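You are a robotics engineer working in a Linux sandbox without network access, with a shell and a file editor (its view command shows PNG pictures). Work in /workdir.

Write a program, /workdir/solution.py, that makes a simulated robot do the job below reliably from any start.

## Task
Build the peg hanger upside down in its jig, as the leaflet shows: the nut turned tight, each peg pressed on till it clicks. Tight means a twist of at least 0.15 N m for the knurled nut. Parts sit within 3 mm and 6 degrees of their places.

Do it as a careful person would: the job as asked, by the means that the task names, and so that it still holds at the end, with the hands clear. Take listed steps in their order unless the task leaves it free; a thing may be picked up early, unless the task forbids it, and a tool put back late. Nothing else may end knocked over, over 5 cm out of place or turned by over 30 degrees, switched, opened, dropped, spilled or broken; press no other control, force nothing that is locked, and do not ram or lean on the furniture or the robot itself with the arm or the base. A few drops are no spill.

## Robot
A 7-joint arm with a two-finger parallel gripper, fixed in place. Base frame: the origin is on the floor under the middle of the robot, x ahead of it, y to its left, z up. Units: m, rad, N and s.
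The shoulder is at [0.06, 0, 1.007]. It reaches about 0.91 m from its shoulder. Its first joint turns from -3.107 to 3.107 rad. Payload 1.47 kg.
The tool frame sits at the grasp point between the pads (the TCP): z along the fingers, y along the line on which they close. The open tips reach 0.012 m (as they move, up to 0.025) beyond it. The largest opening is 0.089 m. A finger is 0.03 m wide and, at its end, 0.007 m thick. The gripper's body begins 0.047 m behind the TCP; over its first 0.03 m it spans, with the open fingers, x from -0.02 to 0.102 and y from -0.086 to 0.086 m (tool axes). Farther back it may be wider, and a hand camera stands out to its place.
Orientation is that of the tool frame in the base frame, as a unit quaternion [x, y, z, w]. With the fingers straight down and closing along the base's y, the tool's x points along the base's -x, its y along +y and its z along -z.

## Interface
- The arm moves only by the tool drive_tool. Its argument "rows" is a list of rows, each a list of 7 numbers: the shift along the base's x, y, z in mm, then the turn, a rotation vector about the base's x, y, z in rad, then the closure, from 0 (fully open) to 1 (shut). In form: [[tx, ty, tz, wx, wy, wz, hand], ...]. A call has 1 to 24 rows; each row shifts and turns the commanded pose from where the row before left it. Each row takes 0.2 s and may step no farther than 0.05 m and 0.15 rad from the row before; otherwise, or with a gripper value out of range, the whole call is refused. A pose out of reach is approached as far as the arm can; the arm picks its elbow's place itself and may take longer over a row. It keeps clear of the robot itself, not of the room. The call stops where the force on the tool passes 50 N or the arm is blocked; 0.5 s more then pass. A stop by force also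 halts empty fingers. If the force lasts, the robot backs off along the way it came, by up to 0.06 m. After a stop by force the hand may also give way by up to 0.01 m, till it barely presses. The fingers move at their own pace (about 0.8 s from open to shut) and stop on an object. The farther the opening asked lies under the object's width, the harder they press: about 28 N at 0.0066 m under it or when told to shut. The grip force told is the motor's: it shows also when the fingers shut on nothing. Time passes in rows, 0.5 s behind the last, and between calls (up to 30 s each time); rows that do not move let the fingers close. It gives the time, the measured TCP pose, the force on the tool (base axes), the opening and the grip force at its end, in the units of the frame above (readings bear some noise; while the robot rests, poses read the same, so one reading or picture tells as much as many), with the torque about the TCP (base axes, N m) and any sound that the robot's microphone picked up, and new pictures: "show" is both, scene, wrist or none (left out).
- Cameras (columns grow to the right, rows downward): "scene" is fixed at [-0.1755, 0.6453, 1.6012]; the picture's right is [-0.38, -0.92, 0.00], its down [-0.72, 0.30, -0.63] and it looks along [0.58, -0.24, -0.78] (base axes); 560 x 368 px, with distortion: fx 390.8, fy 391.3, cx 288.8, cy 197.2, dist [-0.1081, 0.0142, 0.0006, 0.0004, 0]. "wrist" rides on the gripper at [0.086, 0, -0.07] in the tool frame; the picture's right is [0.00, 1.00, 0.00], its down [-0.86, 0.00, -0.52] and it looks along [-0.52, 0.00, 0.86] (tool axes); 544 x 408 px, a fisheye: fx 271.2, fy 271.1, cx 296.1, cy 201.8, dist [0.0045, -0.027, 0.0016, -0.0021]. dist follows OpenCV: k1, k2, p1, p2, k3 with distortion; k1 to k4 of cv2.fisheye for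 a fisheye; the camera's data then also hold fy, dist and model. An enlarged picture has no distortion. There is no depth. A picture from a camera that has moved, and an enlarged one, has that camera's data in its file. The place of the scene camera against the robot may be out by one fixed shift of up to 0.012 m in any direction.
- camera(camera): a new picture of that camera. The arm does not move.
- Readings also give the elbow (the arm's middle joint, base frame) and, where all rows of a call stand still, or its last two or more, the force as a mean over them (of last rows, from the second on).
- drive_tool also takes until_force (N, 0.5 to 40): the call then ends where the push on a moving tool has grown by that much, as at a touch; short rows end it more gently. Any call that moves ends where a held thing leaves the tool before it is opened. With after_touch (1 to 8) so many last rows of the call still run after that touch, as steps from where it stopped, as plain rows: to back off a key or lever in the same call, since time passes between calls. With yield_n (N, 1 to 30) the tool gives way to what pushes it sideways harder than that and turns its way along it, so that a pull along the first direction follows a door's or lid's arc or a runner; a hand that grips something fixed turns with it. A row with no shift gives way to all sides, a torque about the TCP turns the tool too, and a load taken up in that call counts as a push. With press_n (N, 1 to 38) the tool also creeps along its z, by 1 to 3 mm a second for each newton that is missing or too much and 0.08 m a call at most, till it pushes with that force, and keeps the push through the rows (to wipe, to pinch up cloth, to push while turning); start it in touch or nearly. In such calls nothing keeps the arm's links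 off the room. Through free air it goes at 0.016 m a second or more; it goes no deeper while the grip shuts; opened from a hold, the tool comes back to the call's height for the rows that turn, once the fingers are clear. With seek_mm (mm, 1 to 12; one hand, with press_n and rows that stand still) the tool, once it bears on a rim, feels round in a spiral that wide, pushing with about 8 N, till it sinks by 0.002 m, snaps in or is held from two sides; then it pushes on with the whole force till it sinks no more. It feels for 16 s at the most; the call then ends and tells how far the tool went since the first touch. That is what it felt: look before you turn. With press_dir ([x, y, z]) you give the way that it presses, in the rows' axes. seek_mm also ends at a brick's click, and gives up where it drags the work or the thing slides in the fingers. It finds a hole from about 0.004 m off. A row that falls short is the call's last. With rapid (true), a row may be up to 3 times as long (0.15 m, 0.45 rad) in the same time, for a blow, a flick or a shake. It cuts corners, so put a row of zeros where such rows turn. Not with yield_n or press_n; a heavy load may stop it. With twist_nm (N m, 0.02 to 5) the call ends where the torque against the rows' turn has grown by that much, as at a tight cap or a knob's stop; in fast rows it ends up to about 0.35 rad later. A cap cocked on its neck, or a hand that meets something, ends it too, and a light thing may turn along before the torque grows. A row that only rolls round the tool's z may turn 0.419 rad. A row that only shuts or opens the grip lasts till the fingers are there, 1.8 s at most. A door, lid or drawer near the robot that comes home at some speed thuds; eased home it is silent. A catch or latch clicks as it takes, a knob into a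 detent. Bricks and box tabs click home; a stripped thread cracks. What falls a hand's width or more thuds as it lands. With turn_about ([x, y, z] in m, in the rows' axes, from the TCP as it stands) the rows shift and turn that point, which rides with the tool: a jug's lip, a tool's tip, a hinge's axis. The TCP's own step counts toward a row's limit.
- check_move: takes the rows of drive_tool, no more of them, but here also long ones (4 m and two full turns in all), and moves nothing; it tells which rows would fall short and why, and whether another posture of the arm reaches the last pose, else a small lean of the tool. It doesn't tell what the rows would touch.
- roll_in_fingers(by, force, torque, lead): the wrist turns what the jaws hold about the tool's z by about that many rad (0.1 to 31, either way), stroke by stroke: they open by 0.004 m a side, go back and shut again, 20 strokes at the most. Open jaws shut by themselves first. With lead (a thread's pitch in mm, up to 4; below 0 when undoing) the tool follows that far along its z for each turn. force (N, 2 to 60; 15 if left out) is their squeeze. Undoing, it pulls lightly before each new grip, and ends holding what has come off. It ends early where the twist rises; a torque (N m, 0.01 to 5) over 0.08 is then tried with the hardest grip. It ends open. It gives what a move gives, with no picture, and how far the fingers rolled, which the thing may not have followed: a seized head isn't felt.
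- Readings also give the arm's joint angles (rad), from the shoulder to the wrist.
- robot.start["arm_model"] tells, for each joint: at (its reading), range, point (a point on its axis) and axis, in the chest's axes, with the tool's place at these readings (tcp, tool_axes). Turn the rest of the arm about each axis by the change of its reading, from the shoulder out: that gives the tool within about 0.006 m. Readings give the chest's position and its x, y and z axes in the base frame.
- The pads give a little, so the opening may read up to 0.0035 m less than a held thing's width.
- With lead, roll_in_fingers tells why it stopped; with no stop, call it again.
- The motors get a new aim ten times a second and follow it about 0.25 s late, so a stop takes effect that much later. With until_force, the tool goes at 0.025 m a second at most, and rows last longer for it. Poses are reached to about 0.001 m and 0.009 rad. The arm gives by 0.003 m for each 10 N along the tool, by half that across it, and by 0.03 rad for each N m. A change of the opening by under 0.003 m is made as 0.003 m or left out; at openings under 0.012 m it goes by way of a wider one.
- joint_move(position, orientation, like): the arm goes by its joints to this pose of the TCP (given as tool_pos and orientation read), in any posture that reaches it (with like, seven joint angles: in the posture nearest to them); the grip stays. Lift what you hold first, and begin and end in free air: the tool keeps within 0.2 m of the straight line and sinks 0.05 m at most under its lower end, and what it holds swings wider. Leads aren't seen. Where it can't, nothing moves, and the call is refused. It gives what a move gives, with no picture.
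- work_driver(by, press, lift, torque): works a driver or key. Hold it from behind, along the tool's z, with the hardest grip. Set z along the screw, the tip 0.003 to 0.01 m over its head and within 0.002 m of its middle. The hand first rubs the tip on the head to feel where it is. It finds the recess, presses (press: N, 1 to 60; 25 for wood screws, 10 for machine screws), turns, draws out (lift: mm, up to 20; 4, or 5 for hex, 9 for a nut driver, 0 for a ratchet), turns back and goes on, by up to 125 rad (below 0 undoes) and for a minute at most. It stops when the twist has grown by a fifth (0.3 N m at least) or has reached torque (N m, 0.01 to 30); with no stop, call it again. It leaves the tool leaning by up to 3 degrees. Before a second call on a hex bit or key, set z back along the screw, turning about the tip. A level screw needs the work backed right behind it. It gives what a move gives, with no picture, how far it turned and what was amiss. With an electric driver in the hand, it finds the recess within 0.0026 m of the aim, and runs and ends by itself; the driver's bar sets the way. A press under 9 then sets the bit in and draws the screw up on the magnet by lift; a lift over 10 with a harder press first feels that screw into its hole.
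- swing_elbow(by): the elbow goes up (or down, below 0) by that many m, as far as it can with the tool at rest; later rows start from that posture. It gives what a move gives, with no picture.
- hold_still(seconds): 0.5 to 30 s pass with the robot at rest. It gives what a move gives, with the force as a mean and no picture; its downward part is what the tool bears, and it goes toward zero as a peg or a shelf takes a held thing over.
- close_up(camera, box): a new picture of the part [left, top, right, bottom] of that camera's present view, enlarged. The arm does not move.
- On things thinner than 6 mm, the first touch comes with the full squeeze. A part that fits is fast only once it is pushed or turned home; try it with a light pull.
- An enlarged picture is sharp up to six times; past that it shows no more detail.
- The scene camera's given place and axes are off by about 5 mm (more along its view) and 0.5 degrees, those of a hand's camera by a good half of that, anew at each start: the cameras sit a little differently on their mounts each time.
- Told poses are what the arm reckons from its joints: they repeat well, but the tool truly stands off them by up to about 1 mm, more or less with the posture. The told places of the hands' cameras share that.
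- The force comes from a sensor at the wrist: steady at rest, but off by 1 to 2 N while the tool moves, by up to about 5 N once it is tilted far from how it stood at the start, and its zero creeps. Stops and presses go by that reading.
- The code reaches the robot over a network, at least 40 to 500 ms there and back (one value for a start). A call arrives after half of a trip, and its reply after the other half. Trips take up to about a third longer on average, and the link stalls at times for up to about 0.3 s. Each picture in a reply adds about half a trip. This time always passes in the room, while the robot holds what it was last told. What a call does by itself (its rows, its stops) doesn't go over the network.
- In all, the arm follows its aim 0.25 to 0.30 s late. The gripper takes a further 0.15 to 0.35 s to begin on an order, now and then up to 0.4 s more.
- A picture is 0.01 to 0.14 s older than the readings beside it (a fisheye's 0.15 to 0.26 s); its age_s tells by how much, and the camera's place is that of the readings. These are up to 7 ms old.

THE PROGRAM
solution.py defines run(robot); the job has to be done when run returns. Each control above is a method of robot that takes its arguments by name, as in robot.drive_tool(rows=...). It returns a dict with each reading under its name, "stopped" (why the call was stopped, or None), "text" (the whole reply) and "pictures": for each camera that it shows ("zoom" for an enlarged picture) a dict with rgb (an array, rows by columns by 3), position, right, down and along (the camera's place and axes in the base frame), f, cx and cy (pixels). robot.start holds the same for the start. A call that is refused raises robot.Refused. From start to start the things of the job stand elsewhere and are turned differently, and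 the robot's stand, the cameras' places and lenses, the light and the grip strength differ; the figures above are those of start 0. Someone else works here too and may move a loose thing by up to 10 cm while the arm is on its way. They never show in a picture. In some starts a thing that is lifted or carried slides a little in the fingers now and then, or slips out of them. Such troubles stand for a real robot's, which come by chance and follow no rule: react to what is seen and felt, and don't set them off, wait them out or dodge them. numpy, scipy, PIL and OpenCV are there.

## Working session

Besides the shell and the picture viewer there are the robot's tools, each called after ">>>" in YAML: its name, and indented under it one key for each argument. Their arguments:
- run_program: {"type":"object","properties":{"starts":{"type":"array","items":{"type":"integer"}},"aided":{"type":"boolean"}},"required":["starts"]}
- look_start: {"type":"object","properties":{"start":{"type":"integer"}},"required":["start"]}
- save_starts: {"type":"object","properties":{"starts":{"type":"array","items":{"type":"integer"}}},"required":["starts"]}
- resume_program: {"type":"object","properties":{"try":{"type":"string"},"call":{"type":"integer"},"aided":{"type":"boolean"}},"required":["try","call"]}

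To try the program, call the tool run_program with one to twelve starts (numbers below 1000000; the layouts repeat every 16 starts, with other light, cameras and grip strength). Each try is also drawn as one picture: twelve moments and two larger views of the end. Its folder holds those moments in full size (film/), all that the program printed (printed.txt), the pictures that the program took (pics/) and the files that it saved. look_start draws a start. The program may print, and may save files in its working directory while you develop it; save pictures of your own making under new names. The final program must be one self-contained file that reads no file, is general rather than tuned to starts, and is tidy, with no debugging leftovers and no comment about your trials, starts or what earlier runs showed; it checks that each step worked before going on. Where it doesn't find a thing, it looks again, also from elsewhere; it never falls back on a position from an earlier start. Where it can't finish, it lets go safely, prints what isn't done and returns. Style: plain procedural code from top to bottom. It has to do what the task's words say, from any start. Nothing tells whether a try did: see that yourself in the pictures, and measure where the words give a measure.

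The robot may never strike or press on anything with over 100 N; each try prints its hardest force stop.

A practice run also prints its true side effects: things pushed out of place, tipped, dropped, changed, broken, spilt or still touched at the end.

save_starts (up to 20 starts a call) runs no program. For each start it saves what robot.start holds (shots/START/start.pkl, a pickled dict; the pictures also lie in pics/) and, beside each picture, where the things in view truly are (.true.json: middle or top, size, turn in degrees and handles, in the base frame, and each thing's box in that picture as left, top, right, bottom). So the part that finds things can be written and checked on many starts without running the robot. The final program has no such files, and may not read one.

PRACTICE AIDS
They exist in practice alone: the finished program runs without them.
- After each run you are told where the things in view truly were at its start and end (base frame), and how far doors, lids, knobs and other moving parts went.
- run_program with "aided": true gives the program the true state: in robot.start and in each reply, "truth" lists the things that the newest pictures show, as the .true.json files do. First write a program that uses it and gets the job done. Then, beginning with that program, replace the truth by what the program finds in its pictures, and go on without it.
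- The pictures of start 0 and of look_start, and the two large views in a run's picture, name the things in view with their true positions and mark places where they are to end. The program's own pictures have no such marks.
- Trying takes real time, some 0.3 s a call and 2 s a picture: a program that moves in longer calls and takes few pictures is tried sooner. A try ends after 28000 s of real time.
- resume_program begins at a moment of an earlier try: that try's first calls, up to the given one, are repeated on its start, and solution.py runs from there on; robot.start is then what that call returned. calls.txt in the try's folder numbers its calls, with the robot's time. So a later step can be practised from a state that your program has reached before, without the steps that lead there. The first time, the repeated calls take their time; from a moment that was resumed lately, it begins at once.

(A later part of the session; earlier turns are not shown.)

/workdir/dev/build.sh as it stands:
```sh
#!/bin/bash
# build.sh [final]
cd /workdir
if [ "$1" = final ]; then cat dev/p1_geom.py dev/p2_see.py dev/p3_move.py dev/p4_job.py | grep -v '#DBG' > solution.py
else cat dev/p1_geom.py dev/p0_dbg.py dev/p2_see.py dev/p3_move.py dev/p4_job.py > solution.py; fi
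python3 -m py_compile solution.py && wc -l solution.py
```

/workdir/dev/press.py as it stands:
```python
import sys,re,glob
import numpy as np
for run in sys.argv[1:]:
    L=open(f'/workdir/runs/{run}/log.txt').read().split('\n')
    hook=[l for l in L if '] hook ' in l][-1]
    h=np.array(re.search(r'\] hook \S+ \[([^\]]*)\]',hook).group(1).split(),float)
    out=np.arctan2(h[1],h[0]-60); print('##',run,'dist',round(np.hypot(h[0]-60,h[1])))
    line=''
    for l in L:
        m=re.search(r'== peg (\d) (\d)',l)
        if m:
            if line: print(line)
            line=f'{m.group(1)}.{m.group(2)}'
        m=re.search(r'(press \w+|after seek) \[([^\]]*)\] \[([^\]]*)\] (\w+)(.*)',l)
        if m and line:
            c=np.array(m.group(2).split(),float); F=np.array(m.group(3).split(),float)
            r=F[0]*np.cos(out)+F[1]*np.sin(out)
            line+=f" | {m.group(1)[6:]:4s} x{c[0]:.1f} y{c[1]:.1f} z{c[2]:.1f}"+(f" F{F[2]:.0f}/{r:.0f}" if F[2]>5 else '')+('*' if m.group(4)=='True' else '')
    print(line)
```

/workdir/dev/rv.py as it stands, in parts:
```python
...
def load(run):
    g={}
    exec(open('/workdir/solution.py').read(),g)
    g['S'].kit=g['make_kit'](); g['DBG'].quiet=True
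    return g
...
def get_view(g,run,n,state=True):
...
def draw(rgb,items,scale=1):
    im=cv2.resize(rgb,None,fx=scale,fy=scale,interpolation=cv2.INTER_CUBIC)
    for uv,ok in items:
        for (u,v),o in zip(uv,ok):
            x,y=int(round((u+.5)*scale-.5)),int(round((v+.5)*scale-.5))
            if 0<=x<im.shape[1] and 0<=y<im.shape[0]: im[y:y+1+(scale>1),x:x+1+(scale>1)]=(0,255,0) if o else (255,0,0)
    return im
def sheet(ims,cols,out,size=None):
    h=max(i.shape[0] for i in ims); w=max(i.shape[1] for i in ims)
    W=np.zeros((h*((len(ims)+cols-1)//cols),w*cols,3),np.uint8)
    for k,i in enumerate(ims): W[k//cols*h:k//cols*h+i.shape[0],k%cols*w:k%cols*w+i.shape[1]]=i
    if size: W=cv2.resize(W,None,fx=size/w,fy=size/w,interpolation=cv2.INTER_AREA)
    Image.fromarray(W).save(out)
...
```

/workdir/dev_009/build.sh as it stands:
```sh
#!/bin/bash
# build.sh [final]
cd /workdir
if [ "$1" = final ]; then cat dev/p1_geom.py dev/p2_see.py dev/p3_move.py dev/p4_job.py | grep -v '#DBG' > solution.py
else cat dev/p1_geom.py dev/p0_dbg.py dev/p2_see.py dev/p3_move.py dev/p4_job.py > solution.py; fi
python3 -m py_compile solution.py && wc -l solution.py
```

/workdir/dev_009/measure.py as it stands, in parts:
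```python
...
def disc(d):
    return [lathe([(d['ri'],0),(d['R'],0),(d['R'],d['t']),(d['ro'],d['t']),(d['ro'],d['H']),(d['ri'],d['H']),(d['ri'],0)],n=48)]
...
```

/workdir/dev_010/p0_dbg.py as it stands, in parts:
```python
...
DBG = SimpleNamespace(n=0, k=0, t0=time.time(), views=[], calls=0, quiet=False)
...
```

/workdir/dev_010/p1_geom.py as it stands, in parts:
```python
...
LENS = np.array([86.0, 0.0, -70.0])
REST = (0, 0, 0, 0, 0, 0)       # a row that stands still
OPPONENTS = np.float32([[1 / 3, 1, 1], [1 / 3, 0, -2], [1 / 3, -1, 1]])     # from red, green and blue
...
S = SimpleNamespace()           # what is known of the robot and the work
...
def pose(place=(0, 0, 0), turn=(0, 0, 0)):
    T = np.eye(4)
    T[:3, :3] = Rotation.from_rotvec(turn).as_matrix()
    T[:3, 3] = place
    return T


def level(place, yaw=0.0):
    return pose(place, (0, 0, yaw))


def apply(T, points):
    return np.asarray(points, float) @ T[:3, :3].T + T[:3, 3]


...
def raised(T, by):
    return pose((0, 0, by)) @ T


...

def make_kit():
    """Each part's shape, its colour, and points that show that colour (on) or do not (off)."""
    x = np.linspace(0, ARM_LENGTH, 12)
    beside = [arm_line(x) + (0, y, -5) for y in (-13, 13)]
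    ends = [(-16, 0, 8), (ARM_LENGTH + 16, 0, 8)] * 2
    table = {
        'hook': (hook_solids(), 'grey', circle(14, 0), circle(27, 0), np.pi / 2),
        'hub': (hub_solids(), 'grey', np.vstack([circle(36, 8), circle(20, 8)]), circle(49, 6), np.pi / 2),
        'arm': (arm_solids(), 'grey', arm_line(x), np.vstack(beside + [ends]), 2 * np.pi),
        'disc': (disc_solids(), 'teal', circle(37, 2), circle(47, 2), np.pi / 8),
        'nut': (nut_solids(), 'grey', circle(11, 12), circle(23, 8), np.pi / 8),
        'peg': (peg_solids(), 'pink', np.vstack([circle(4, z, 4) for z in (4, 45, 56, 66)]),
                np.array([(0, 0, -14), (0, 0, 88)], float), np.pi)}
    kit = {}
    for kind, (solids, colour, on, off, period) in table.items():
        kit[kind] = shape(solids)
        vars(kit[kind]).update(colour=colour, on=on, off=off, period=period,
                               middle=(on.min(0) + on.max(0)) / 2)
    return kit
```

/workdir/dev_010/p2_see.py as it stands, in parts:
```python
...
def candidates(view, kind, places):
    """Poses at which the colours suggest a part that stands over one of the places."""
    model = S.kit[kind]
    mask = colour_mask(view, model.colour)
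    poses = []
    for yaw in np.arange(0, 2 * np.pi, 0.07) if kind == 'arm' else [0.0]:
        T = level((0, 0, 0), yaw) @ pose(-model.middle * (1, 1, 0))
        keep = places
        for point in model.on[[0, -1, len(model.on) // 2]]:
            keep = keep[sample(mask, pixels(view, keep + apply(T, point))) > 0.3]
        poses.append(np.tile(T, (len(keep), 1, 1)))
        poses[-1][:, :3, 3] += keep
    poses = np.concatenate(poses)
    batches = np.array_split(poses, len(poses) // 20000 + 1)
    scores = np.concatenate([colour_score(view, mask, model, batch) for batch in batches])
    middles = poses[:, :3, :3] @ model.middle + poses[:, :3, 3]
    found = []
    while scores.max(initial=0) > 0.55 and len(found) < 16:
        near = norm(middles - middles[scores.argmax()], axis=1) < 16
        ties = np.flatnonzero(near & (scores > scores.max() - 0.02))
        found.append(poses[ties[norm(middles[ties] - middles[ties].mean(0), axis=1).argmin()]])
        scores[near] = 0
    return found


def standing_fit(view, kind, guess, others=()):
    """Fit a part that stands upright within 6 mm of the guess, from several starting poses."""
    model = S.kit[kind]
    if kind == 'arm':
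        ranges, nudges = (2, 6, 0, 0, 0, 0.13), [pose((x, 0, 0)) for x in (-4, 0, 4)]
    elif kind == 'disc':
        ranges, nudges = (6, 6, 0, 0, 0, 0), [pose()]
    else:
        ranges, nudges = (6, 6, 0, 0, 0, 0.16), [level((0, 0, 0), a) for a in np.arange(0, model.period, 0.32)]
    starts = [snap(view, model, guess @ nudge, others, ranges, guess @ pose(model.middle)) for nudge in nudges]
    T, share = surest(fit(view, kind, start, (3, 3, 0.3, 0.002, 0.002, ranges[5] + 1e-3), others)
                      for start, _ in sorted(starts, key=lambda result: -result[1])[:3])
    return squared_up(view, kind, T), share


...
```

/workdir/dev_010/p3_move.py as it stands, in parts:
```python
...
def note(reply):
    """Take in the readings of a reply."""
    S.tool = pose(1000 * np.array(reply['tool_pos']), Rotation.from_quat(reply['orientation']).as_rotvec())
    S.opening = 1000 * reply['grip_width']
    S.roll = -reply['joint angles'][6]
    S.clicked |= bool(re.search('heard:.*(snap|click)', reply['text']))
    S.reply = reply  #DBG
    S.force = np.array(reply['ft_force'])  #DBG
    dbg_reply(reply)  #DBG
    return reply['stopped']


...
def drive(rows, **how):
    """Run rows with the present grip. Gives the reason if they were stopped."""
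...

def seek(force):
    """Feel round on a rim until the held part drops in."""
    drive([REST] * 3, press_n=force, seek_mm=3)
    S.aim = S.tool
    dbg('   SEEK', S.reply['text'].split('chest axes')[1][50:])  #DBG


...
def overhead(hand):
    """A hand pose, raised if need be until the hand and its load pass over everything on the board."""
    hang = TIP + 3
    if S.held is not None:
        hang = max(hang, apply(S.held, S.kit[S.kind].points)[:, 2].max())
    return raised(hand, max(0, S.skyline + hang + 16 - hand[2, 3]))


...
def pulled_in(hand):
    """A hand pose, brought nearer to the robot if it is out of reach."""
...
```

```bash
cd /workdir && sed -n 270,292p runs/010_start17/log.txt | cut -c1-420; echo; sed -n 218,240p runs/010_start19/log.txt | cut -c1-420; echo; sed -n 265,285p runs/009_start6/log.txt | cut -c1-420; cat runs/010_start17/printed.txt | tail -30 | cut -c1-400
```

```text
[ 734.2|v62]    stud 0.93 [ 0.81 -6.48  0.31  0.   -0.01 -2.94]
[ 735.6|v62]    line_up miss [-0.2  -0.22  0.  ]
[ 739.8|v62]    press 14 [ 0.11 -0.78  0.61 -0.03 -0.1   0.06] [0.2 0.  0.2] True stopped in row 17: the force on the tool changed by as much as was asked; the commanded pose now lies on the row's line, as far along as the tool got
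[ 742.7|v63]    peg 0.87 [-0.39 -0.66  0.13  0.24  0.24  0.42]
[ 742.7|v63] == peg 8 0
[ 746.3|v64]    close look 0.98 0.88 [ 2.06  0.62 -0.17  0.03 -0.03 -1.83]
[ 746.3|v64]    grip peg room 143.33 lean 0.0
[ 752.3|v64]    gripped 11.9 27.6 [ 0.3 -0.1  0.3]
[ 754.8|v64]   REPLY ['ft_force: [0.1, 0.1, 0.0]', 'torque: [0.0, 0.02, 0.0]', 'grip_width: 0.0', 'grasp_force: 20.6', 'heard: thud', 'stopped in row 9: the held thing left the tool; the commanded pose is now the measured one']
[ 754.8|v64] !! peg 8 the peg slipped out of the fingers
[ 754.8|v64] == peg 8 1
[ 757.1|v65]       cand peg [562.42 107.41 795.95] 145.74 0.72 0.42
[ 757.1|v65]       cand peg [563.04 105.8  795.94] 151.53 0.68 0.43
[ 757.1|v65]       cand peg [540.4  128.36 795.94] 130.91 0.59 0.78
[ 762.7|v66]       cand arm [520.54 -29.25 756.43] -39.81 0.22 0.54
[ 769.5|v67]       cand arm [185.44 414.12 774.43] -46.24 0.64 0.76
[ 769.5|v67]       cand arm [179.97 419.48 774.44] -46.96 0.62 0.75
[ 769.5|v67]       cand arm [191.09 401.74 774.44] 128.54 0.54 0.54
[ 769.5|v67]       cand arm [203.99 382.99 774.45] 123.75 0.51 0.4
[ 769.5|v67]       cand arm [144.66 349.28 756.43] -47.87 0.29 0.5
[ 769.5|v67]       cand arm [124.77 370.44 756.43] -49.66 0.23 0.51
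[ 783.9|v69]       cand arm [175.61 414.64 774.43] -46.11 0.67 0.18
[ 794.4|v71]       cand arm [823.04 309.31 756.44] -135.81 0.54 0.33

[ 591.2|v55]    press 40 [  9.69  -0.45  -7.09  -2.46   0.87 179.84] [-2.6 -8.3 38.3] True None
[ 594.9|v55]    MISS [-2.02  3.4  -5.3 ] None
[ 594.9|v56]    peg 0.76 [ 1.37 -1.33 -4.24 -0.74  1.2   0.94]
[ 594.9|v56] == peg 6 0
[ 598.9|v57]    close look 1.0 0.88 [  0.47   0.33  -0.03   0.     0.04 179.56]
[ 598.9|v57]    grip peg room 21.09 lean 0.0
[ 604.9|v57]    gripped 12.0 27.8 [-0.7 -0.2  0.3]
[ 607.9|v57]   REPLY ['ft_force: [-0.5, 0.0, 0.2]', 'torque: [0.0, -0.07, 0.02]', 'grip_width: 0.0', 'grasp_force: 20.4', 'heard: thud', 'stopped in row 13: the held thing left the tool; the commanded pose is now the measured one']
[ 607.9|v57] !! peg 6 the peg slipped out of the fingers
[ 607.9|v57] == peg 6 1
[ 611.3|v58]       cand arm [425.25  68.33 756.8 ] -36.73 0.24 0.33
[ 611.3|v58]       cand arm [417.73  75.99 756.8 ] -36.8 0.22 0.33
[ 611.3|v58]       cand arm [409.45  84.28 756.81] -36.74 0.19 0.33
[ 611.3|v58]       cand peg [535.33 173.36 796.29] 5.95 0.96 0.75
[ 611.3|v58]       cand peg [617.2  105.38 796.28] 131.13 0.86 0.77
[ 611.3|v58] survey peg 2 [(535.0, 173.0, 6), (617.0, 105.0, 131)]
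[ 616.5|v59]    close look 0.93 0.88 [-0.8   0.03  0.04  0.03 -0.04  1.22]
[ 616.5|v59]    grip peg room 1.62 lean 0.0
[ 622.5|v59]    gripped 12.0 27.9 [-0.5  0.3  0.3]
[ 626.7|v60]    hold 0.95 [-0.15  0.49  0.62 -0.29 -0.25 -0.15] slid 0.96 [-4.    0.18  4.01 -0.11  2.45  0.79] opening 12.0
[ 626.7|v60]    stud 0.86 [-0.85 -3.58  0.36 -0.01 -0.01 -1.85]
[ 628.0|v60]    line_up miss [0.25 0.15 0.  ]
[ 632.0|v60]   REPLY ['ft_force: [-1.5, -2.8, 10.9]', 'torque: [-0.2, 0.0, 0.01]', 'grip_width: 0.012', 'grasp_force: 27.6', 'heard: snap']

[ 526.7|v47]    peg 0.39 [-0.65 -1.21  5.53 -0.13  1.63 -0.26]
[ 526.7|v47] == peg 0
[ 526.7|v47]    grip peg room 21.22 lean 0.0
[ 531.7|v48]    close look 0.96 [-0.8   0.1   0.88  0.07  0.03  1.9 ]
[ 531.7|v48]    grip peg room 21.11 lean 0.0
[ 537.1|v48]    gripped 12.0 27.6 [-0.3  0.2  0.2]
[ 537.1|v48]    held [-0. -0. -1.] 0.0
[ 539.3|v48]   REPLY ['ft_force: [-0.2, 0.1, -0.3]', 'torque: [-0.01, -0.03, -0.01]', 'grip_width: 0.0', 'grasp_force: 20.8', 'heard: thud', 'stopped in row 8: the held thing left the tool; the commanded pose is now the measured one']
[ 539.3|v48] !! peg a part slipped out of the fingers
[ 539.3|v48] == peg 0
[ 539.3|v48]    grip peg room 21.32 lean 0.0
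[ 541.0|v49]    close look 0.97 [ -0.69   0.4    0.78  -0.02   0.15 177.74]
[ 541.0|v49]    grip peg room 20.44 lean 0.0
[ 546.1|v49]    gripped 12.0 27.8 [-0.2  0.3  0. ]
[ 546.1|v49]    held [-0. -0. -1.] -0.0
[ 549.7|v50]    hold firm 1.0 [ 0.46 -0.19 -1.23 -0.33  0.2  -0.66] slid 0.99 [ 0.09 -0.19 -1.84 -0.35  0.39 -0.67] opening 12.0
[ 549.7|v50]    stud 0.93 [-0.68 -6.31 -1.47 -0.66 -0.17 -3.38]
[ 550.8|v50]    line_up miss [0.45 0.43 0.  ]
[ 551.6|v50]    line_up miss [-0.25  0.13  0.  ]
[ 553.6|v50]    peg [   0.1    -0.44    9.01   -0.18    0.38 -179.66] [-0.7 -0.2  1.5] 0]]
stopped in row 7: the force on the tool changed by as much as was asked; the commanded pose now lies on the row's line, as far along as the tool got
arm 5: the arm did not go down
peg 8: the peg slipped out of the fingers
Stopped, as no loose peg is to be found. Not done: peg 8.
standing clear: the arm did not get there (None)
```

```bash
cd /workdir && for r in 17 18 19 20 23 24 25 26 27 28 29 30; do echo "== $r: $(grep ' hold ' runs/010_start$r/log.txt | sed 's/  */ /g' | awk -F'[][]' '{split($4,a," "); printf "%s/%s ", a[1], a[3]}')"; done
```

```text
== 17: 0.19/0.12 -0./0.06 0.08/0.14 0.71/1.62 0.62/0.28 -0.64/2.79 -0.31/1.35 -0.95/-0.34 0.13/0.39 -0./0.54 0.29/-0.13 -0.4/-3.46 -0.42/-0.23 0.02/0.43 0.07/0.86 0.29/0.13 0.06/-0. 0.14/0.01 -0.3/0.21 
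== 18: 0.07/-0.17 0.34/0.51 0.36/0.22 -0.07/-0.75 0.34/0.11 0.63/0.15 0.61/0.03 0.58/-0.21 0.43/0.81 -0.05/0.44 -0.43/0.19 -0.12/-0.11 0.06/0. -0.21/0.49 -0.07/0.06 -0./0.08 -0.06/-0.77 -0.19/-4.45 0.12/-0.27 
== 19: -0.26/-0.22 0.08/0.32 0.23/0.49 0.12/0.43 -1.02/-1.57 0.44/0.65 0.64/0.96 0.46/0.4 0.62/0.36 -0.26/0.34 -0.47/0.21 -0.02/-0.03 -0.01/0.77 0.17/1.08 -0.12/2.9 0.12/-0.35 -0.15/0.62 -0.14/0.93 -0.09/0.33 
== 20: 0.6/-0.52 0.13/0.01 0.35/0.07 0.69/0.3 0.72/0.37 0.24/-0.25 -0.04/-0.64 0.14/-1.19 -0.12/-1.13 0.68/0.26 0.34/0.12 0.21/0.69 -0.05/0.39 -0.13/0.24 0.28/-0.23 0.33/-0.75 -0.22/0.98 0.17/0.26 0.26/0.38 
== 23: -0.02/0.43 -0.29/-0.07 0.28/0.52 0.46/0.61 0.51/1.45 0.05/0.23 -0.31/-0. -0.07/-0.03 -0.15/-0.21 0.36/0.2 -0.39/0.81 0.23/1.04 -0.42/1.82 0.02/0.4 0.14/0.74 0.41/1. 0./0.97 -0.11/0.87 0.07/1.19 
== 24: -0.41/-0.19 0.18/4.87 0.07/-0.15 0.33/0.3 0.5/0.94 -0.9/2.09 -0.25/1.7 0.57/0.17 0.83/0.9 -0.29/2.62 -0.25/1.11 0.5/-0.43 -0.05/0.34 -0.37/-1.78 0.05/0.13 -0.19/-0.08 0.13/0.35 0.19/-0.1 0.12/-0.47 0.01/-0.08 -0.06/0.55 0.22/0.51 
== 25: -0.34/-0.34 0.72/1.27 0.2/0.1 0.33/0.11 0.01/-0.07 0.3/0.44 0.24/-0.46 0.73/0.43 0.7/0.2 0.23/0.25 -0.29/0.07 0.13/0.3 0.07/0.05 0.05/0.23 0.27/0.31 0.26/0.39 -0.3/-9.92 -0.26/-8. 0.05/-0.05 0.23/0.23 
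== 26: -0.6/0.54 0.77/0.92 0.31/-0.25 0.55/0.27 0.54/0.58 0.58/0.66 0.36/0.94 0.76/-0.01 0.73/-0.06 0.28/0.16 0.18/0.4 0.02/-0.12 -0.41/0.26 -0.44/0.55 -0.36/0.43 0.27/0.25 -0.19/0.09 -0.12/0.24 -0.32/0.93 
== 27: 0.23/-0.05 -0.36/-1.09 0.26/-0.13 0.63/0.47 0.38/0.23 0.63/0.65 0.13/-0.62 -0.01/-1.14 -0.34/-0.6 0.07/-0.04 -0.31/0.13 -0.07/0.09 -0.05/-0.29 -0./0.26 0.22/0.25 0.21/0.07 -0.08/-0.05 -0.34/0.54 -0.17/0.94 
== 28: 0.58/-0.3 0.64/0.55 0.53/0.66 0.64/0.6 -0.54/2.06 0.03/-0.3 -0.05/-0.46 0.46/0.7 0.82/0.76 0.48/0.15 -0.26/0.19 0.07/1.07 0.02/2.48 0.37/0.57 0.26/2.52 0.18/0.73 0.14/0.33 0./0.64 0.24/0.85 
== 29: 0.37/-0.04 0.14/0.2 0.51/1.16 0.43/0.5 0.51/0.43 0.29/0.16 0.34/0.02 0.42/-0.45 0.33/-0.68 0.22/0.25 -0.68/-0.09 0.1/-0.81 -0.1/1.02 0.09/0.55 0.01/0.33 0.16/0.38 -0.51/-0.46 -0.04/-7.97 0.11/0.87 0.08/-0.12 
== 30: 0.1/0.26 0.23/0.54 0.44/0.8 0.5/0.57 0.29/0.18 -0.12/-0.36 -0.39/-0.79 -0.71/-0.71 -0.09/-0.14 0.4/0.61 -0.26/0.49 0.3/1.12 -0.13/0.84 0.04/0.87 0.35/0.48 0.48/1.1 -0./1.31 -0.04/0.85 0.3/1.3 
```

```bash
cd /workdir && python3 dev/rv.py 010_start17 2 p 64 65 66 73 && tail -5 runs/010_start17/log.txt | cut -c1-300; grep -n "MISS" runs/010_start17/log.txt | head
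```

```text
[ 819.9|v77]       cand arm [247.33 798.17 756.43] -137.25 0.18 0.5
[ 819.9|v77]       cand arm [258.5  809.33 756.43] -137.36 0.17 0.5
[ 819.9|v77]       cand arm [224.38 775.16 756.43] -137.32 0.16 0.5
[ 825.8|v78]       cand arm [821.74 319.47 756.44] 45.12 0.43 0.45
[ 830.6|v79]    MISS [ -0.44   0.22 -10.08] None
115:[ 216.3|v28]    MISS [ 1.69  1.84 -0.85] None
197:[ 537.6|v44]    MISS [-2.2  -1.05 -7.02] None
211:[ 580.8|v47]    MISS [-2.69  1.06 -6.34] None
237:[ 647.7|v53]    MISS [ 0.8  -3.32 -5.34] None
263:[ 718.7|v59]    MISS [-0.46 -0.22 -2.94] None
308:[ 830.6|v79]    MISS [ -0.44   0.22 -10.08] None
```

View /workdir/pics/a.png

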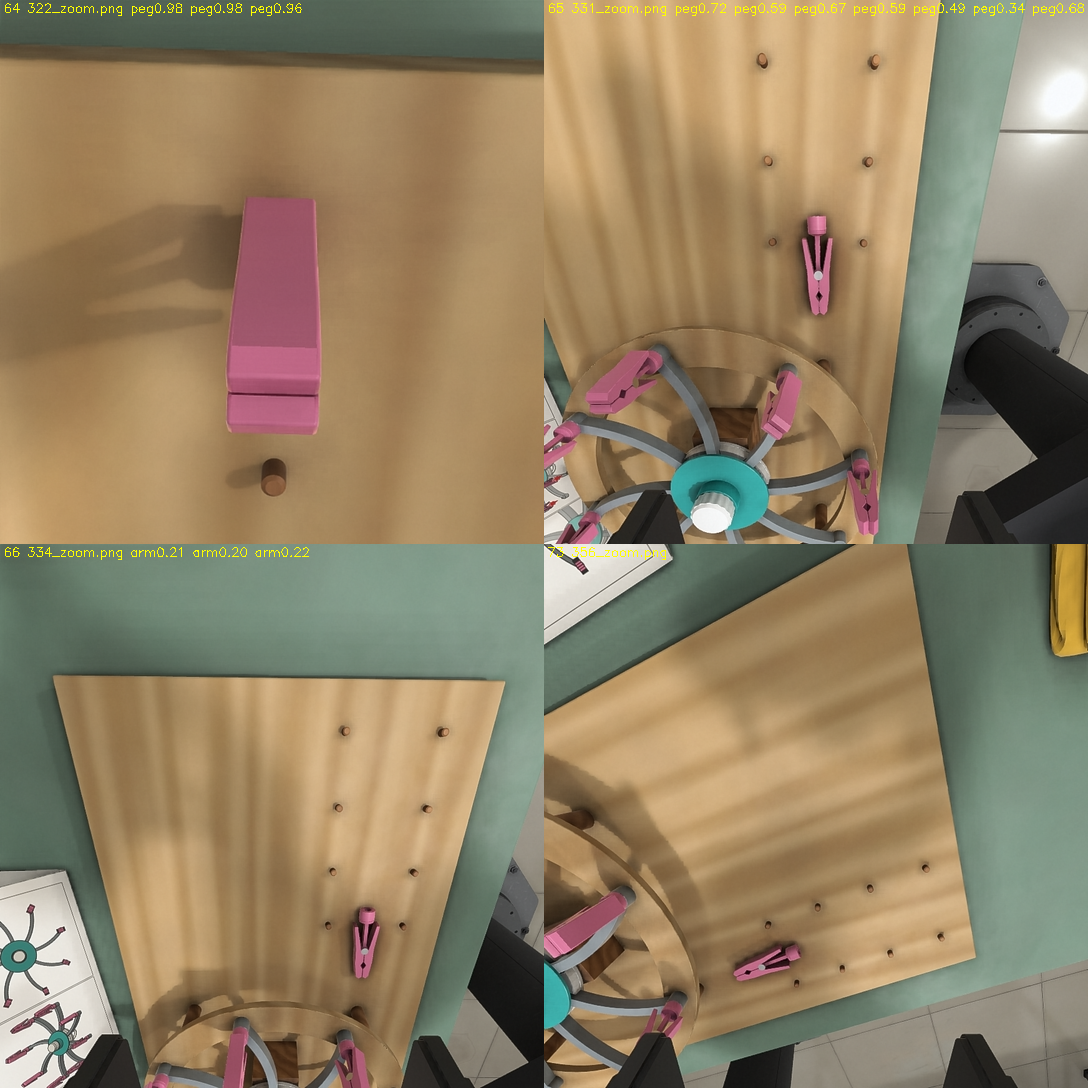

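```bash
cd /workdir && grep -h -o "'[^']*reach[^']*'" runs/0*/log.txt | sed 's/[0-9]\+/N/g' | sort | uniq -c; grep -h -o "stopped in row[^']*" runs/0*/log.txt | sed 's/[0-9]\+/N/g' | sort | uniq -c | sort -rn | head -20; grep -h "MISS" runs/010*/log.txt | cut -c1-160 | awk '{print}' | sed 's/  */ /g' | head -70
```

```text
      2 'out of reach, approached as far as the arm can: row N (row N: the arm is stretched; short by N.N m and N.N rad)'
    336 stopped in row N: the force on the tool changed by as much as was asked; the commanded pose now lies on the row
     26 stopped in row N: it sank and bears again, or is held from two sides; the commanded pose is now the measured one
      4 stopped in row N: the force on the tool passed its limit at N N (the readings are from after the stop); the commanded pose is now the measured one
      3 stopped in row N: the held thing left the tool; the commanded pose is now the measured one
[ 216.3|v28] MISS [ 1.69 1.84 -0.85] None
[ 537.6|v44] MISS [-2.2 -1.05 -7.02] None
[ 580.8|v47] MISS [-2.69 1.06 -6.34] None
[ 647.7|v53] MISS [ 0.8 -3.32 -5.34] None
[ 718.7|v59] MISS [-0.46 -0.22 -2.94] None
[ 830.6|v79] MISS [ -0.44 0.22 -10.08] None
[ 542.6|v46] MISS [-1.47 0.8 -6.31] None
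[ 584.6|v49] MISS [-3.13 2.04 -5.86] None
[ 627.5|v52] MISS [ 1.61 -2.63 -5.85] None
[ 672.7|v55] MISS [-3.25 -0.31 -7.32] None
[ 688.7|v57] MISS [-2.25 -1.6 6.52] None
[ 689.8|v57] MISS [1.06 1.22 5.02] None
[ 690.8|v57] MISS [2.02 2.6 1.92] None
[ 749.3|v58] MISS [-2.43 -2.52 -0.99] None
[ 814.6|v61] MISS [31.06 36.71 34.8 ] None
[ 815.6|v61] MISS [280.13 11.06 119.32] None
[ 816.6|v61] MISS [36.05 42.06 44.16] None
[ 817.6|v61] MISS [278.13 8.66 127.52] None
[ 594.9|v55] MISS [-2.02 3.4 -5.3 ] None
[ 571.0|v49] MISS [-1.84 0.13 -5.77] None
[ 666.7|v58] MISS [ 0.24 -0.92 -4.27] None
[ 712.8|v61] MISS [-2.47 0.85 -3.85] None
[ 56.2|v8] MISS [-1.66 -1.22 -1.69] None
[ 526.9|v44] MISS [ 1.92 0.34 -2.44] None
[ 572.3|v47] MISS [-2.11 -4.13 -5.51] None
[ 754.8|v65] MISS [-5.39 -0.72 -5.54] None
[ 728.1|v58] MISS [ 0.09 3.41 -6. ] None
[ 654.6|v55] MISS [-3.31 -4.43 -3.42] None
[ 626.5|v55] MISS [-2.68 -4.73 -4.27] None
[ 722.3|v64] MISS [-3.81 -0.49 -5.68] None
[ 48.9|v7] MISS [-1.64 -1.43 -2.02] None
[ 192.3|v26] MISS [-1.21 2.39 -0.31] None
[ 523.0|v43] MISS [-2.19 -1.99 -6.07] None
[ 570.7|v46] MISS [-1.34 2.39 -4.23] None
[ 693.5|v58] MISS [-2.1 -1.01 -5.41] None
[ 576.3|v43] MISS [-1.62 0.02 -2.96] None
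[ 627.1|v46] MISS [-1.33 -2.43 -4.89] None
[ 747.5|v55] MISS [-2.45 -4.27 -4.69] None
[ 829.3|v61] MISS [-2.27 0.68 -5.23] None
[ 570.1|v45] MISS [ 1.42 0.03 -3.92] None
[ 700.6|v57] MISS [-4.87 1.91 -7.41] None
[ 717.9|v59] MISS [-1.74 -1.05 6.88] None
[ 719.2|v59] MISS [0.63 0.89 3.28] None
[ 720.4|v59] MISS [1.36 1.69 2.88] None
[ 747.0|v59] MISS [24.72 31.8 56.4 ] None
[ 748.3|v59] MISS [282.59 15.76 136.62] None
[ 846.9|v68] MISS [-1.61 -1.62 -1.26] None
[ 533.5|v46] MISS [-2.78 1.41 -5.06] None
[ 631.9|v55] MISS [ 0.95 -0.79 -3.58] None
[ 686.5|v58] MISS [-4.4 -1.35 -5.39] None
[ 732.9|v61] MISS [-0.5 0.14 -2.81] None
[ 776.0|v64] MISS [-3.61 1.81 -5.33] None
```

```bash
cd /workdir && grep -n -B6 -A6 "reach" runs/010_start25/log.txt | grep -v cand | cut -c1-420 | head -60; grep -n -B3 -A3 "MISS" runs/010_start17/log.txt | head -12 | cut -c1-250
```

```text
112-[ 204.0|v28]    close look 0.95 0.87 [ 0.1  -1.35 -0.14  0.    0.01  0.15]
113-[ 204.0|v28]    grip arm room 5.61 lean 0.0
114-[ 208.9|v28]    gripped 9.4 28.1 [ 0.2 -0.3 -0.1]
115:[ 216.3|v28]    MISS [ 1.69  1.84 -0.85] None
116-[ 216.3|v29]    hold 0.92 [-0.95 -0.34 -0.34 -0.33  0.12 -0.12] slid 0.96 [-1.6  -0.29  1.24 -0.28  0.55 -0.17] opening 9.4
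117-[ 216.3|v29]    hub 0.88 [ 0.49 -0.02 -0.42  0.02  0.01  0.33]
118-[ 217.8|v29]    line_up miss [ 0.02  0.23 -0.  ]
--
194-[ 529.3|v44]    after seek [ 0.03 -1.51  6.88  0.56  0.35 -1.12] [ 1.3 -2.3 10.2] False
195-[ 533.5|v44]   REPLY ['ft_force: [-8.5, -7.7, 39.9]', 'torque: [-0.18, 0.56, 0.03]', 'grip_width: 0.0119', 'grasp_force: 27.3', 'heard: snap']
196-[ 533.5|v44]    press 33 [-1.49 -0.82  0.58  0.19  0.65 -0.09] [-8.5 -7.7 39.9] True None
197:[ 537.6|v44]    MISS [-2.2  -1.05 -7.02] None
```

```bash
cd /workdir && grep -n -B8 -A8 "out of reach" runs/0*/log.txt | grep -v cand | cut -c1-520 | head -60
```

```text
runs/010_start29/log.txt-285-[ 733.0|v59]    press 33 [  3.29   2.27  -3.52   0.09   0.74 179.75] [-2.3 -2.3 10.8] False None
runs/010_start29/log.txt-286-[ 736.5|v59]    press 40 [  7.49   2.57  -5.19  -1.51   0.66 179.74] [-1.3 -0.8 23.6] False None
runs/010_start29/log.txt-287-[ 740.4|v59]   REPLY ['ft_force: [-0.7, -1.0, 0.6]', 'torque: [0.04, -0.05, -0.01]', 'grip_width: 0.012', 'grasp_force: 28.4', 'stops so far: 1, the hardest at 50 N', 'stopped in row 15: the force on the tool passed its limit at 50 N (the readings are from after the stop); the commanded pose is now the measured one']
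runs/010_start29/log.txt-288-[ 740.4|v59]    press plain [  8.81   2.59 -28.69  -1.49   0.26 179.75] [-0.7 -1.   0.6] False stopped in row 15: the force on the tool passed its limit at 50 N (the readings are from after the stop); the commanded pose is now the measured one
runs/010_start29/log.txt-289-[ 743.4|v59]   REPLY ['ft_force: [0.1, -0.4, -0.8]', 'torque: [0.05, 0.0, 0.0]', 'grip_width: 0.012', 'grasp_force: 28.0', 'stops so far: 1, the hardest at 50 N']
runs/010_start29/log.txt-290-[ 745.4|v59]   REPLY ['ft_force: [-0.5, -0.5, 0.0]', 'torque: [0.06, -0.06, -0.01]', 'grip_width: 0.012', 'grasp_force: 28.7', 'stops so far: 1, the hardest at 50 N']
runs/010_start29/log.txt-291-[ 745.4|v59] !! peg 5 the peg did not click
runs/010_start29/log.txt-292-[ 745.4|v59] == peg 5 2
runs/010_start29/log.txt:293:[ 747.0|v59]   REPLY ['ft_force: [-0.2, -0.6, -0.5]', 'torque: [0.09, -0.04, -0.01]', 'grip_width: 0.012', 'grasp_force: 27.7', 'out of reach, approached as far as the arm can: row 3 (row 3: the arm is stretched; short by 0.011 m and 0.0 rad)', 'stops so far: 1, the hardest at 50 N']
runs/010_start29/log.txt-294-[ 747.0|v59]   LOW ELBOW [0.2291, 0.228, 1.0981] [0.887, 1.087, 0.251, 0.36, -0.241, 1.637, 0.168]
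runs/010_start29/log.txt-295-[ 747.0|v59]    MISS [24.72 31.8  56.4 ] None
runs/010_start29/log.txt-296-[ 747.0|v59] !! peg 5 the arm did not get there (None)
runs/010_start29/log.txt-297-[ 747.0|v59] == peg 5 3
runs/010_start29/log.txt:298:[ 748.3|v59]   REPLY ['ft_force: [-0.5, 0.0, -0.4]', 'torque: [-0.01, -0.07, -0.01]', 'grip_width: 0.012', 'grasp_force: 27.1', 'out of reach, approached as far as the arm can: row 1 (row 1: the arm is stretched; short by 0.007 m and 0.0 rad)', 'stops so far: 1, the hardest at 50 N']
runs/010_start29/log.txt-299-[ 748.3|v59]   LOW ELBOW [0.2291, 0.2269, 1.0999] [0.885, 1.08, 0.253, 0.363, -0.241, 1.639, 0.168]
runs/010_start29/log.txt-300-[ 748.3|v59]    MISS [282.59  15.76 136.62] None
runs/010_start29/log.txt-301-[ 748.3|v59] !! peg 5 the arm did not get there (None)
runs/010_start29/log.txt-302-[ 748.3|v59] == peg 5 4
runs/010_start29/log.txt-303-[ 750.5|v59]   REPLY ['ft_force: [0.0, -0.2, -0.7]', 'torque: [0.02, 0.02, 0.0]', 'grip_width: 0.012', 'grasp_force: 28.1', 'stops so far: 1, the hardest at 50 N']
runs/010_start29/log.txt-304-[ 750.5|v60]    hold 0.46 [-0.04 -0.03 -7.97 -0.11 -0.02  0.35] slid 0.44 [-4.72 -0.06  4.58  0.08 -5.16  0.37] opening 12.0
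runs/010_start29/log.txt-305-[ 750.5|v60] !! peg 5 the peg cannot be made out in the fingers
runs/010_start29/log.txt-306-[ 750.5|v60] == peg 5 5
```

```bash
cd /workdir && ls shots/4 shots/4/pics; python3 - <<'E'
import json,glob,numpy as np,re,pickle
for s in range(16):
    t=json.load(open(glob.glob(f'shots/{s}/pics/*scene*.true.json')[0]))
    things=t if isinstance(t,list) else t.get('things',t)
    st=pickle.load(open(f'shots/{s}/start.pkl','rb'))
    if s==0: print(things[0] if isinstance(things,list) else things.keys())
    out=[]
    for th in things:
        n=th.get('name',th.get('thing',''))
        if 'hook' in n or 'jig' in n or 'board' in n:
            p=th.get('middle',th.get('top'))
            out.append((n,round(1000*np.hypot(p[0]-.06,p[1])),p[2]))
    print(s,out,st['chest position'])
E
for r in runs/010*; do python3 dev/press.py $(basename $r) | head -1; done
```

```text
shots/4:
pics
start.pkl

shots/4/pics:
000_scene.json
000_scene.png
000_scene.true.json
000_wrist.json
000_wrist.png
000_wrist.true.json
{'name': 'slotted hub', 'centre': [0.643, 0.364, 0.777], 'size': [0.084, 0.084, 0.033], 'yaw': -45.0, 'tilt': 0, 'foot_top_z': [0.761, 0.794], 'box': [256, 135, 283, 157]}
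0 [] [-0.0002, -0.0001, 1.007]
1 [] [0.0, -0.0, 1.0071]
2 [] [0.0001, 0.0, 1.007]
3 [] [0.0, 0.0001, 1.0069]
4 [] [-0.0001, 0.0, 1.007]
5 [] [0.0001, 0.0001, 1.0071]
6 [] [-0.0001, 0.0001, 1.0069]
7 [] [-0.0001, -0.0001, 1.0068]
8 [] [-0.0001, -0.0, 1.0071]
9 [] [0.0001, -0.0, 1.007]
10 [] [0.0001, -0.0, 1.0069]
11 [] [-0.0001, -0.0002, 1.007]
12 [] [0.0001, -0.0001, 1.007]
13 [] [0.0, 0.0, 1.0069]
14 [] [-0.0, 0.0001, 1.007]
15 [] [0.0001, -0.0, 1.0071]
## 010_start17 dist 524
## 010_start18 dist 571
## 010_start19 dist 518
## 010_start20 dist 568
## 010_start23 dist 472
## 010_start24 dist 401
## 010_start25 dist 468
## 010_start26 dist 522
## 010_start27 dist 472
## 010_start28 dist 469
## 010_start29 dist 571
## 010_start30 dist 407
```

```bash
cd /workdir && python3 - <<'E'
import json,glob,numpy as np,re,pickle
for s in range(16):
    t=json.load(open(glob.glob(f'shots/{s}/pics/*scene*.true.json')[0]))
    things=t if isinstance(t,list) else t.get('things',t)
    d={th['name']:th for th in things}
    hub=d['slotted hub']; disc=[v for k,v in d.items() if 'disc' in k]
    a=np.radians(hub['yaw'])
    h=np.array(hub['centre'][:2])*1000
    if disc:
        u=(np.array(disc[0]['centre'][:2])*1000-h); u/=np.linalg.norm(u); v=np.array([-u[1],u[0]])
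        c=h-222*u-102*v
        rob=np.array([60,0])-c
        print(s,'yaw',round(np.degrees(np.arctan2(u[1],u[0]))),'jig',c.round(),'dist',round(np.hypot(*rob)),'robot uv',round(rob@u),round(rob@v),[k for k in d if not any(w in k for w in('arm','peg','hub','disc','nut'))])
E
```

```text
0 yaw -45 jig [414. 449.] dist 572 robot uv 67 -568 []
1 yaw -45 jig [484. 308.] dist 524 robot uv -82 -517 []
2 yaw -45 jig [414. 449.] dist 572 robot uv 67 -568 []
3 yaw -45 jig [449. 343.] dist 518 robot uv -33 -517 []
4 yaw -45 jig [449. 414.] dist 568 robot uv 18 -568 []
5 yaw -90 jig [460.  25.] dist 401 robot uv 25 -400 []
6 yaw -90 jig [460.  25.] dist 401 robot uv 25 -400 []
7 yaw -45 jig [343. 378.] dist 472 robot uv 67 -467 []
8 yaw -90 jig [460.  25.] dist 401 robot uv 25 -400 []
9 yaw -45 jig [377. 341.] dist 466 robot uv 14 -466 []
10 yaw -45 jig [377. 412.] dist 520 robot uv 63 -516 []
11 yaw -45 jig [343. 378.] dist 472 robot uv 67 -467 []
12 yaw -45 jig [415. 309.] dist 471 robot uv -28 -470 []
13 yaw -45 jig [414. 449.] dist 572 robot uv 67 -568 []
14 yaw -90 jig [460. -75.] dist 407 robot uv -75 -400 []
15 yaw -45 jig [377. 341.] dist 466 robot uv 14 -466 []
```

```bash
cd /workdir && cat > dev/t_s.py <<'E'
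import sys; sys.path.insert(0,'/workdir/dev')
from rv import *
run='010_start17'; g=load(run); S=g['S']
ims=[]
for n in (60,62+2):
    try: v=get_view(g,run,n)
    except Exception as e: print(e); continue
    for d in S.dowels:
        uv=g['pixels'](v,d)
        if (uv>40).all() and (uv<500).all():
            pts=np.vstack([g['circle'](2.8,z,24)+d for z in (0,8)])
            u=g['pixels'](v,pts); x,y=uv.astype(int)
            crop=v.raw[y-40:y+40,x-40:x+40]
            ims.append(draw(crop,[(u-(x-40,y-40),[True]*24+[False]*24)],5)); ims.append(draw(crop,[],5))
            print(n,d,np.linalg.norm(d-v.camera[:3,3]),v.f)
sheet(ims,4,'/workdir/pics/a.png')
E
python3 dev/t_s.py
```

```text
64 [691.19  30.52 760.94] 188.9102243456971 978.8
64 [656.19  66.1  760.93] 208.2499439281505 978.8
```

View /workdir/pics/a.png

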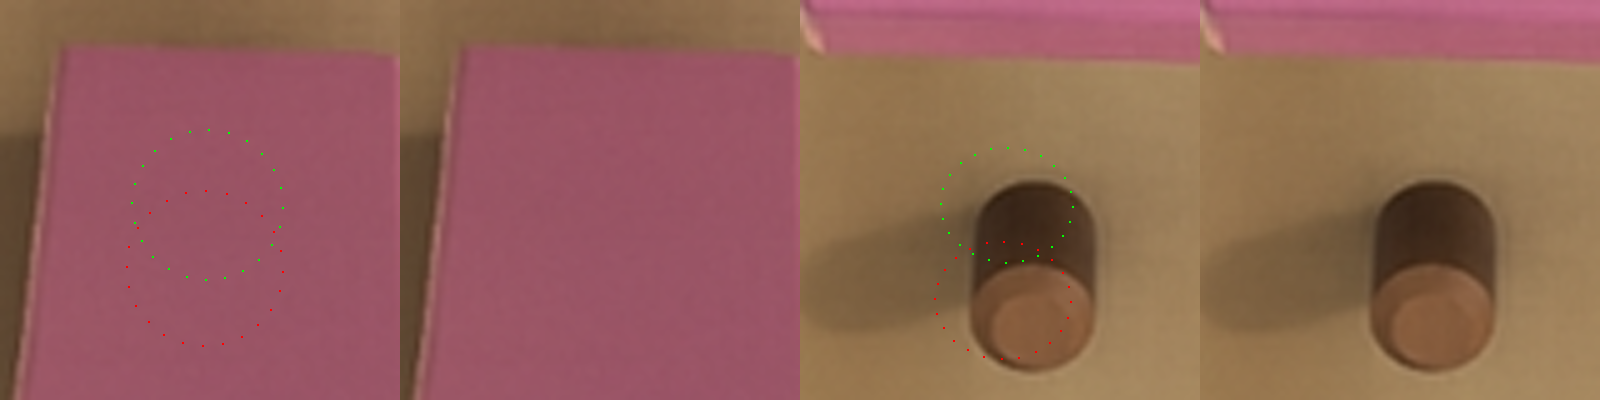

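```bash
cd /workdir && python3 - <<'E'
import re
def sub(path, old, new, count=1):
    s=open(path).read()
    assert s.count(old)>=1, (path, old)
    assert count!=1 or s.count(old)==1, (path, old, s.count(old))
    open(path,'w').write(s.replace(old,new))
p1,p2,p3,p4=[f'dev/{n}.py' for n in ('p1_geom','p2_see','p3_move','p4_job')]

sub(p1,"""REST = (0, 0, 0, 0, 0, 0)""","""BEND = 0.28                     # how far the arm bends outward for each mm that it gives under a press
REST = (0, 0, 0, 0, 0, 0)""")
sub(p1,"""def make_kit():""","""FALLEN = {  # a peg's pose in the level frame of one that has fallen over, with its tip toward x
    'peg on its face': pose((0, 0, 6.85), (0, np.pi / 2 + 0.013, 0)) @ level((0, 0, 0), np.pi / 2),
    'peg on its edge': pose((0, 0, 12.6), (0, np.pi / 2 + 0.086, 0))}


def make_kit():""")
sub(p1,"""    kit = {}
    for kind, (solids""","""    for kind, T in FALLEN.items():
        solids, colour, on, off, _ = table['peg']
        table[kind] = ([apply(T, solid) for solid in solids], colour, apply(T, on), apply(T, off), 2 * np.pi)
    kit = {}
    for kind, (solids""")

sub(p2,"""np.arange(0, 2 * np.pi, 0.07) if kind == 'arm' else [0.0]:""","""np.arange(0, 2 * np.pi, 0.07) if kind in ('arm', *FALLEN) else [0.0]:""")
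sub(p2,"""    elif kind == 'disc':
        ranges""","""    elif kind in FALLEN:
        ends = (pose(), level(2 * model.middle * (1, 1, 0), np.pi))
        ranges, nudges = (3, 4, 0, 0, 0, 0.16), [end @ pose((x, 0, 0)) for end in ends for x in (-5, 0, 5)]
    elif kind == 'disc':
        ranges""")

sub(p3,"""    S.reply = reply  #DBG
    S.force = np.array(reply['ft_force'])  #DBG
""","""    S.force = np.array(reply['ft_force'])
    S.reply = reply  #DBG
""")
sub(p3,"""def seek(force):""","""def nudge(shift):
    \"\"\"Shift the hand's aim a little, whatever is in the way.\"\"\"
    S.aim = S.tool if drive([[*shift, 0, 0, 0]]) else pose(shift) @ S.aim


def seek(force):""")
sub(p3,"""    return raised(hand, max(0, S.skyline + hang + 16 - hand[2, 3]))
""","""    return pulled_in(raised(hand, max(0, S.skyline + hang + 16 - hand[2, 3])))
""")
E
cat > dev/t_s.py <<'E'
import sys; sys.path.insert(0,'/workdir/dev')
from rv import *
run=sys.argv[1]; g=load(run); S=g['S']; g['DBG'].quiet=2
ims=[]
for n in map(int,sys.argv[2:]):
    v=get_view(g,run,n)
    C=v.camera; c=C[:3,3]+C[:3,2]*(S.board[2,3]-C[2,3])/C[2,2]
    items=[]
    for kind in ['peg',*g['FALLEN']]:
        t=time.time(); F=g['detect'](v,kind,c,170); print(n,kind,len(F),round(time.time()-t,1))
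        for T in F:
            p,_=g['outline'](v,S.kit[kind],T,()); items.append((g['pixels'](v,g['apply'](T,p)),[kind.endswith('face')]*len(p)))
    ims.append(draw(v.raw,items))
sheet(ims,2,'/workdir/pics/a.png')
E
dev/build.sh && python3 dev/t_s.py 010_start17 65 66 73 58
```

```text
1238 solution.py
      cand peg [555.54 121.88 795.95] 155.03 0.73 0.65
      cand peg [562.44 107.36 795.95] 145.91 0.72 0.42
      cand peg [568.5  104.69 795.95] 49.7 0.63 0.75
      cand peg [540.38 128.37 795.94] 130.98 0.6 0.78
65 peg 0 2.8
      cand peg on its face [546.86 123.92 767.34] 138.01 0.83 1.0
65 peg on its face 1 0.5
      cand peg on its edge [544.68 120.62 770.51] 138.49 0.65 0.88
65 peg on its edge 1 0.4
66 peg 0 0.0
      cand peg on its face [547.37 124.91 767.33] 138.34 0.72 0.94
66 peg on its face 1 0.5
      cand peg on its edge [552.72 125.58 770.52] -47.49 0.55 0.94
66 peg on its edge 1 0.4
73 peg 0 0.0
      cand peg on its face [547.53 125.17 767.32] 137.57 0.68 1.0
73 peg on its face 1 0.5
      cand peg on its edge [548.44 125.58 770.53] 139.18 0.69 1.0
73 peg on its edge 1 0.5
      cand peg [640.33 -17.6  795.9 ] 134.74 1.0 0.88
58 peg 1 0.9
58 peg on its face 0 0.2
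58 peg on its edge 0 0.2
```

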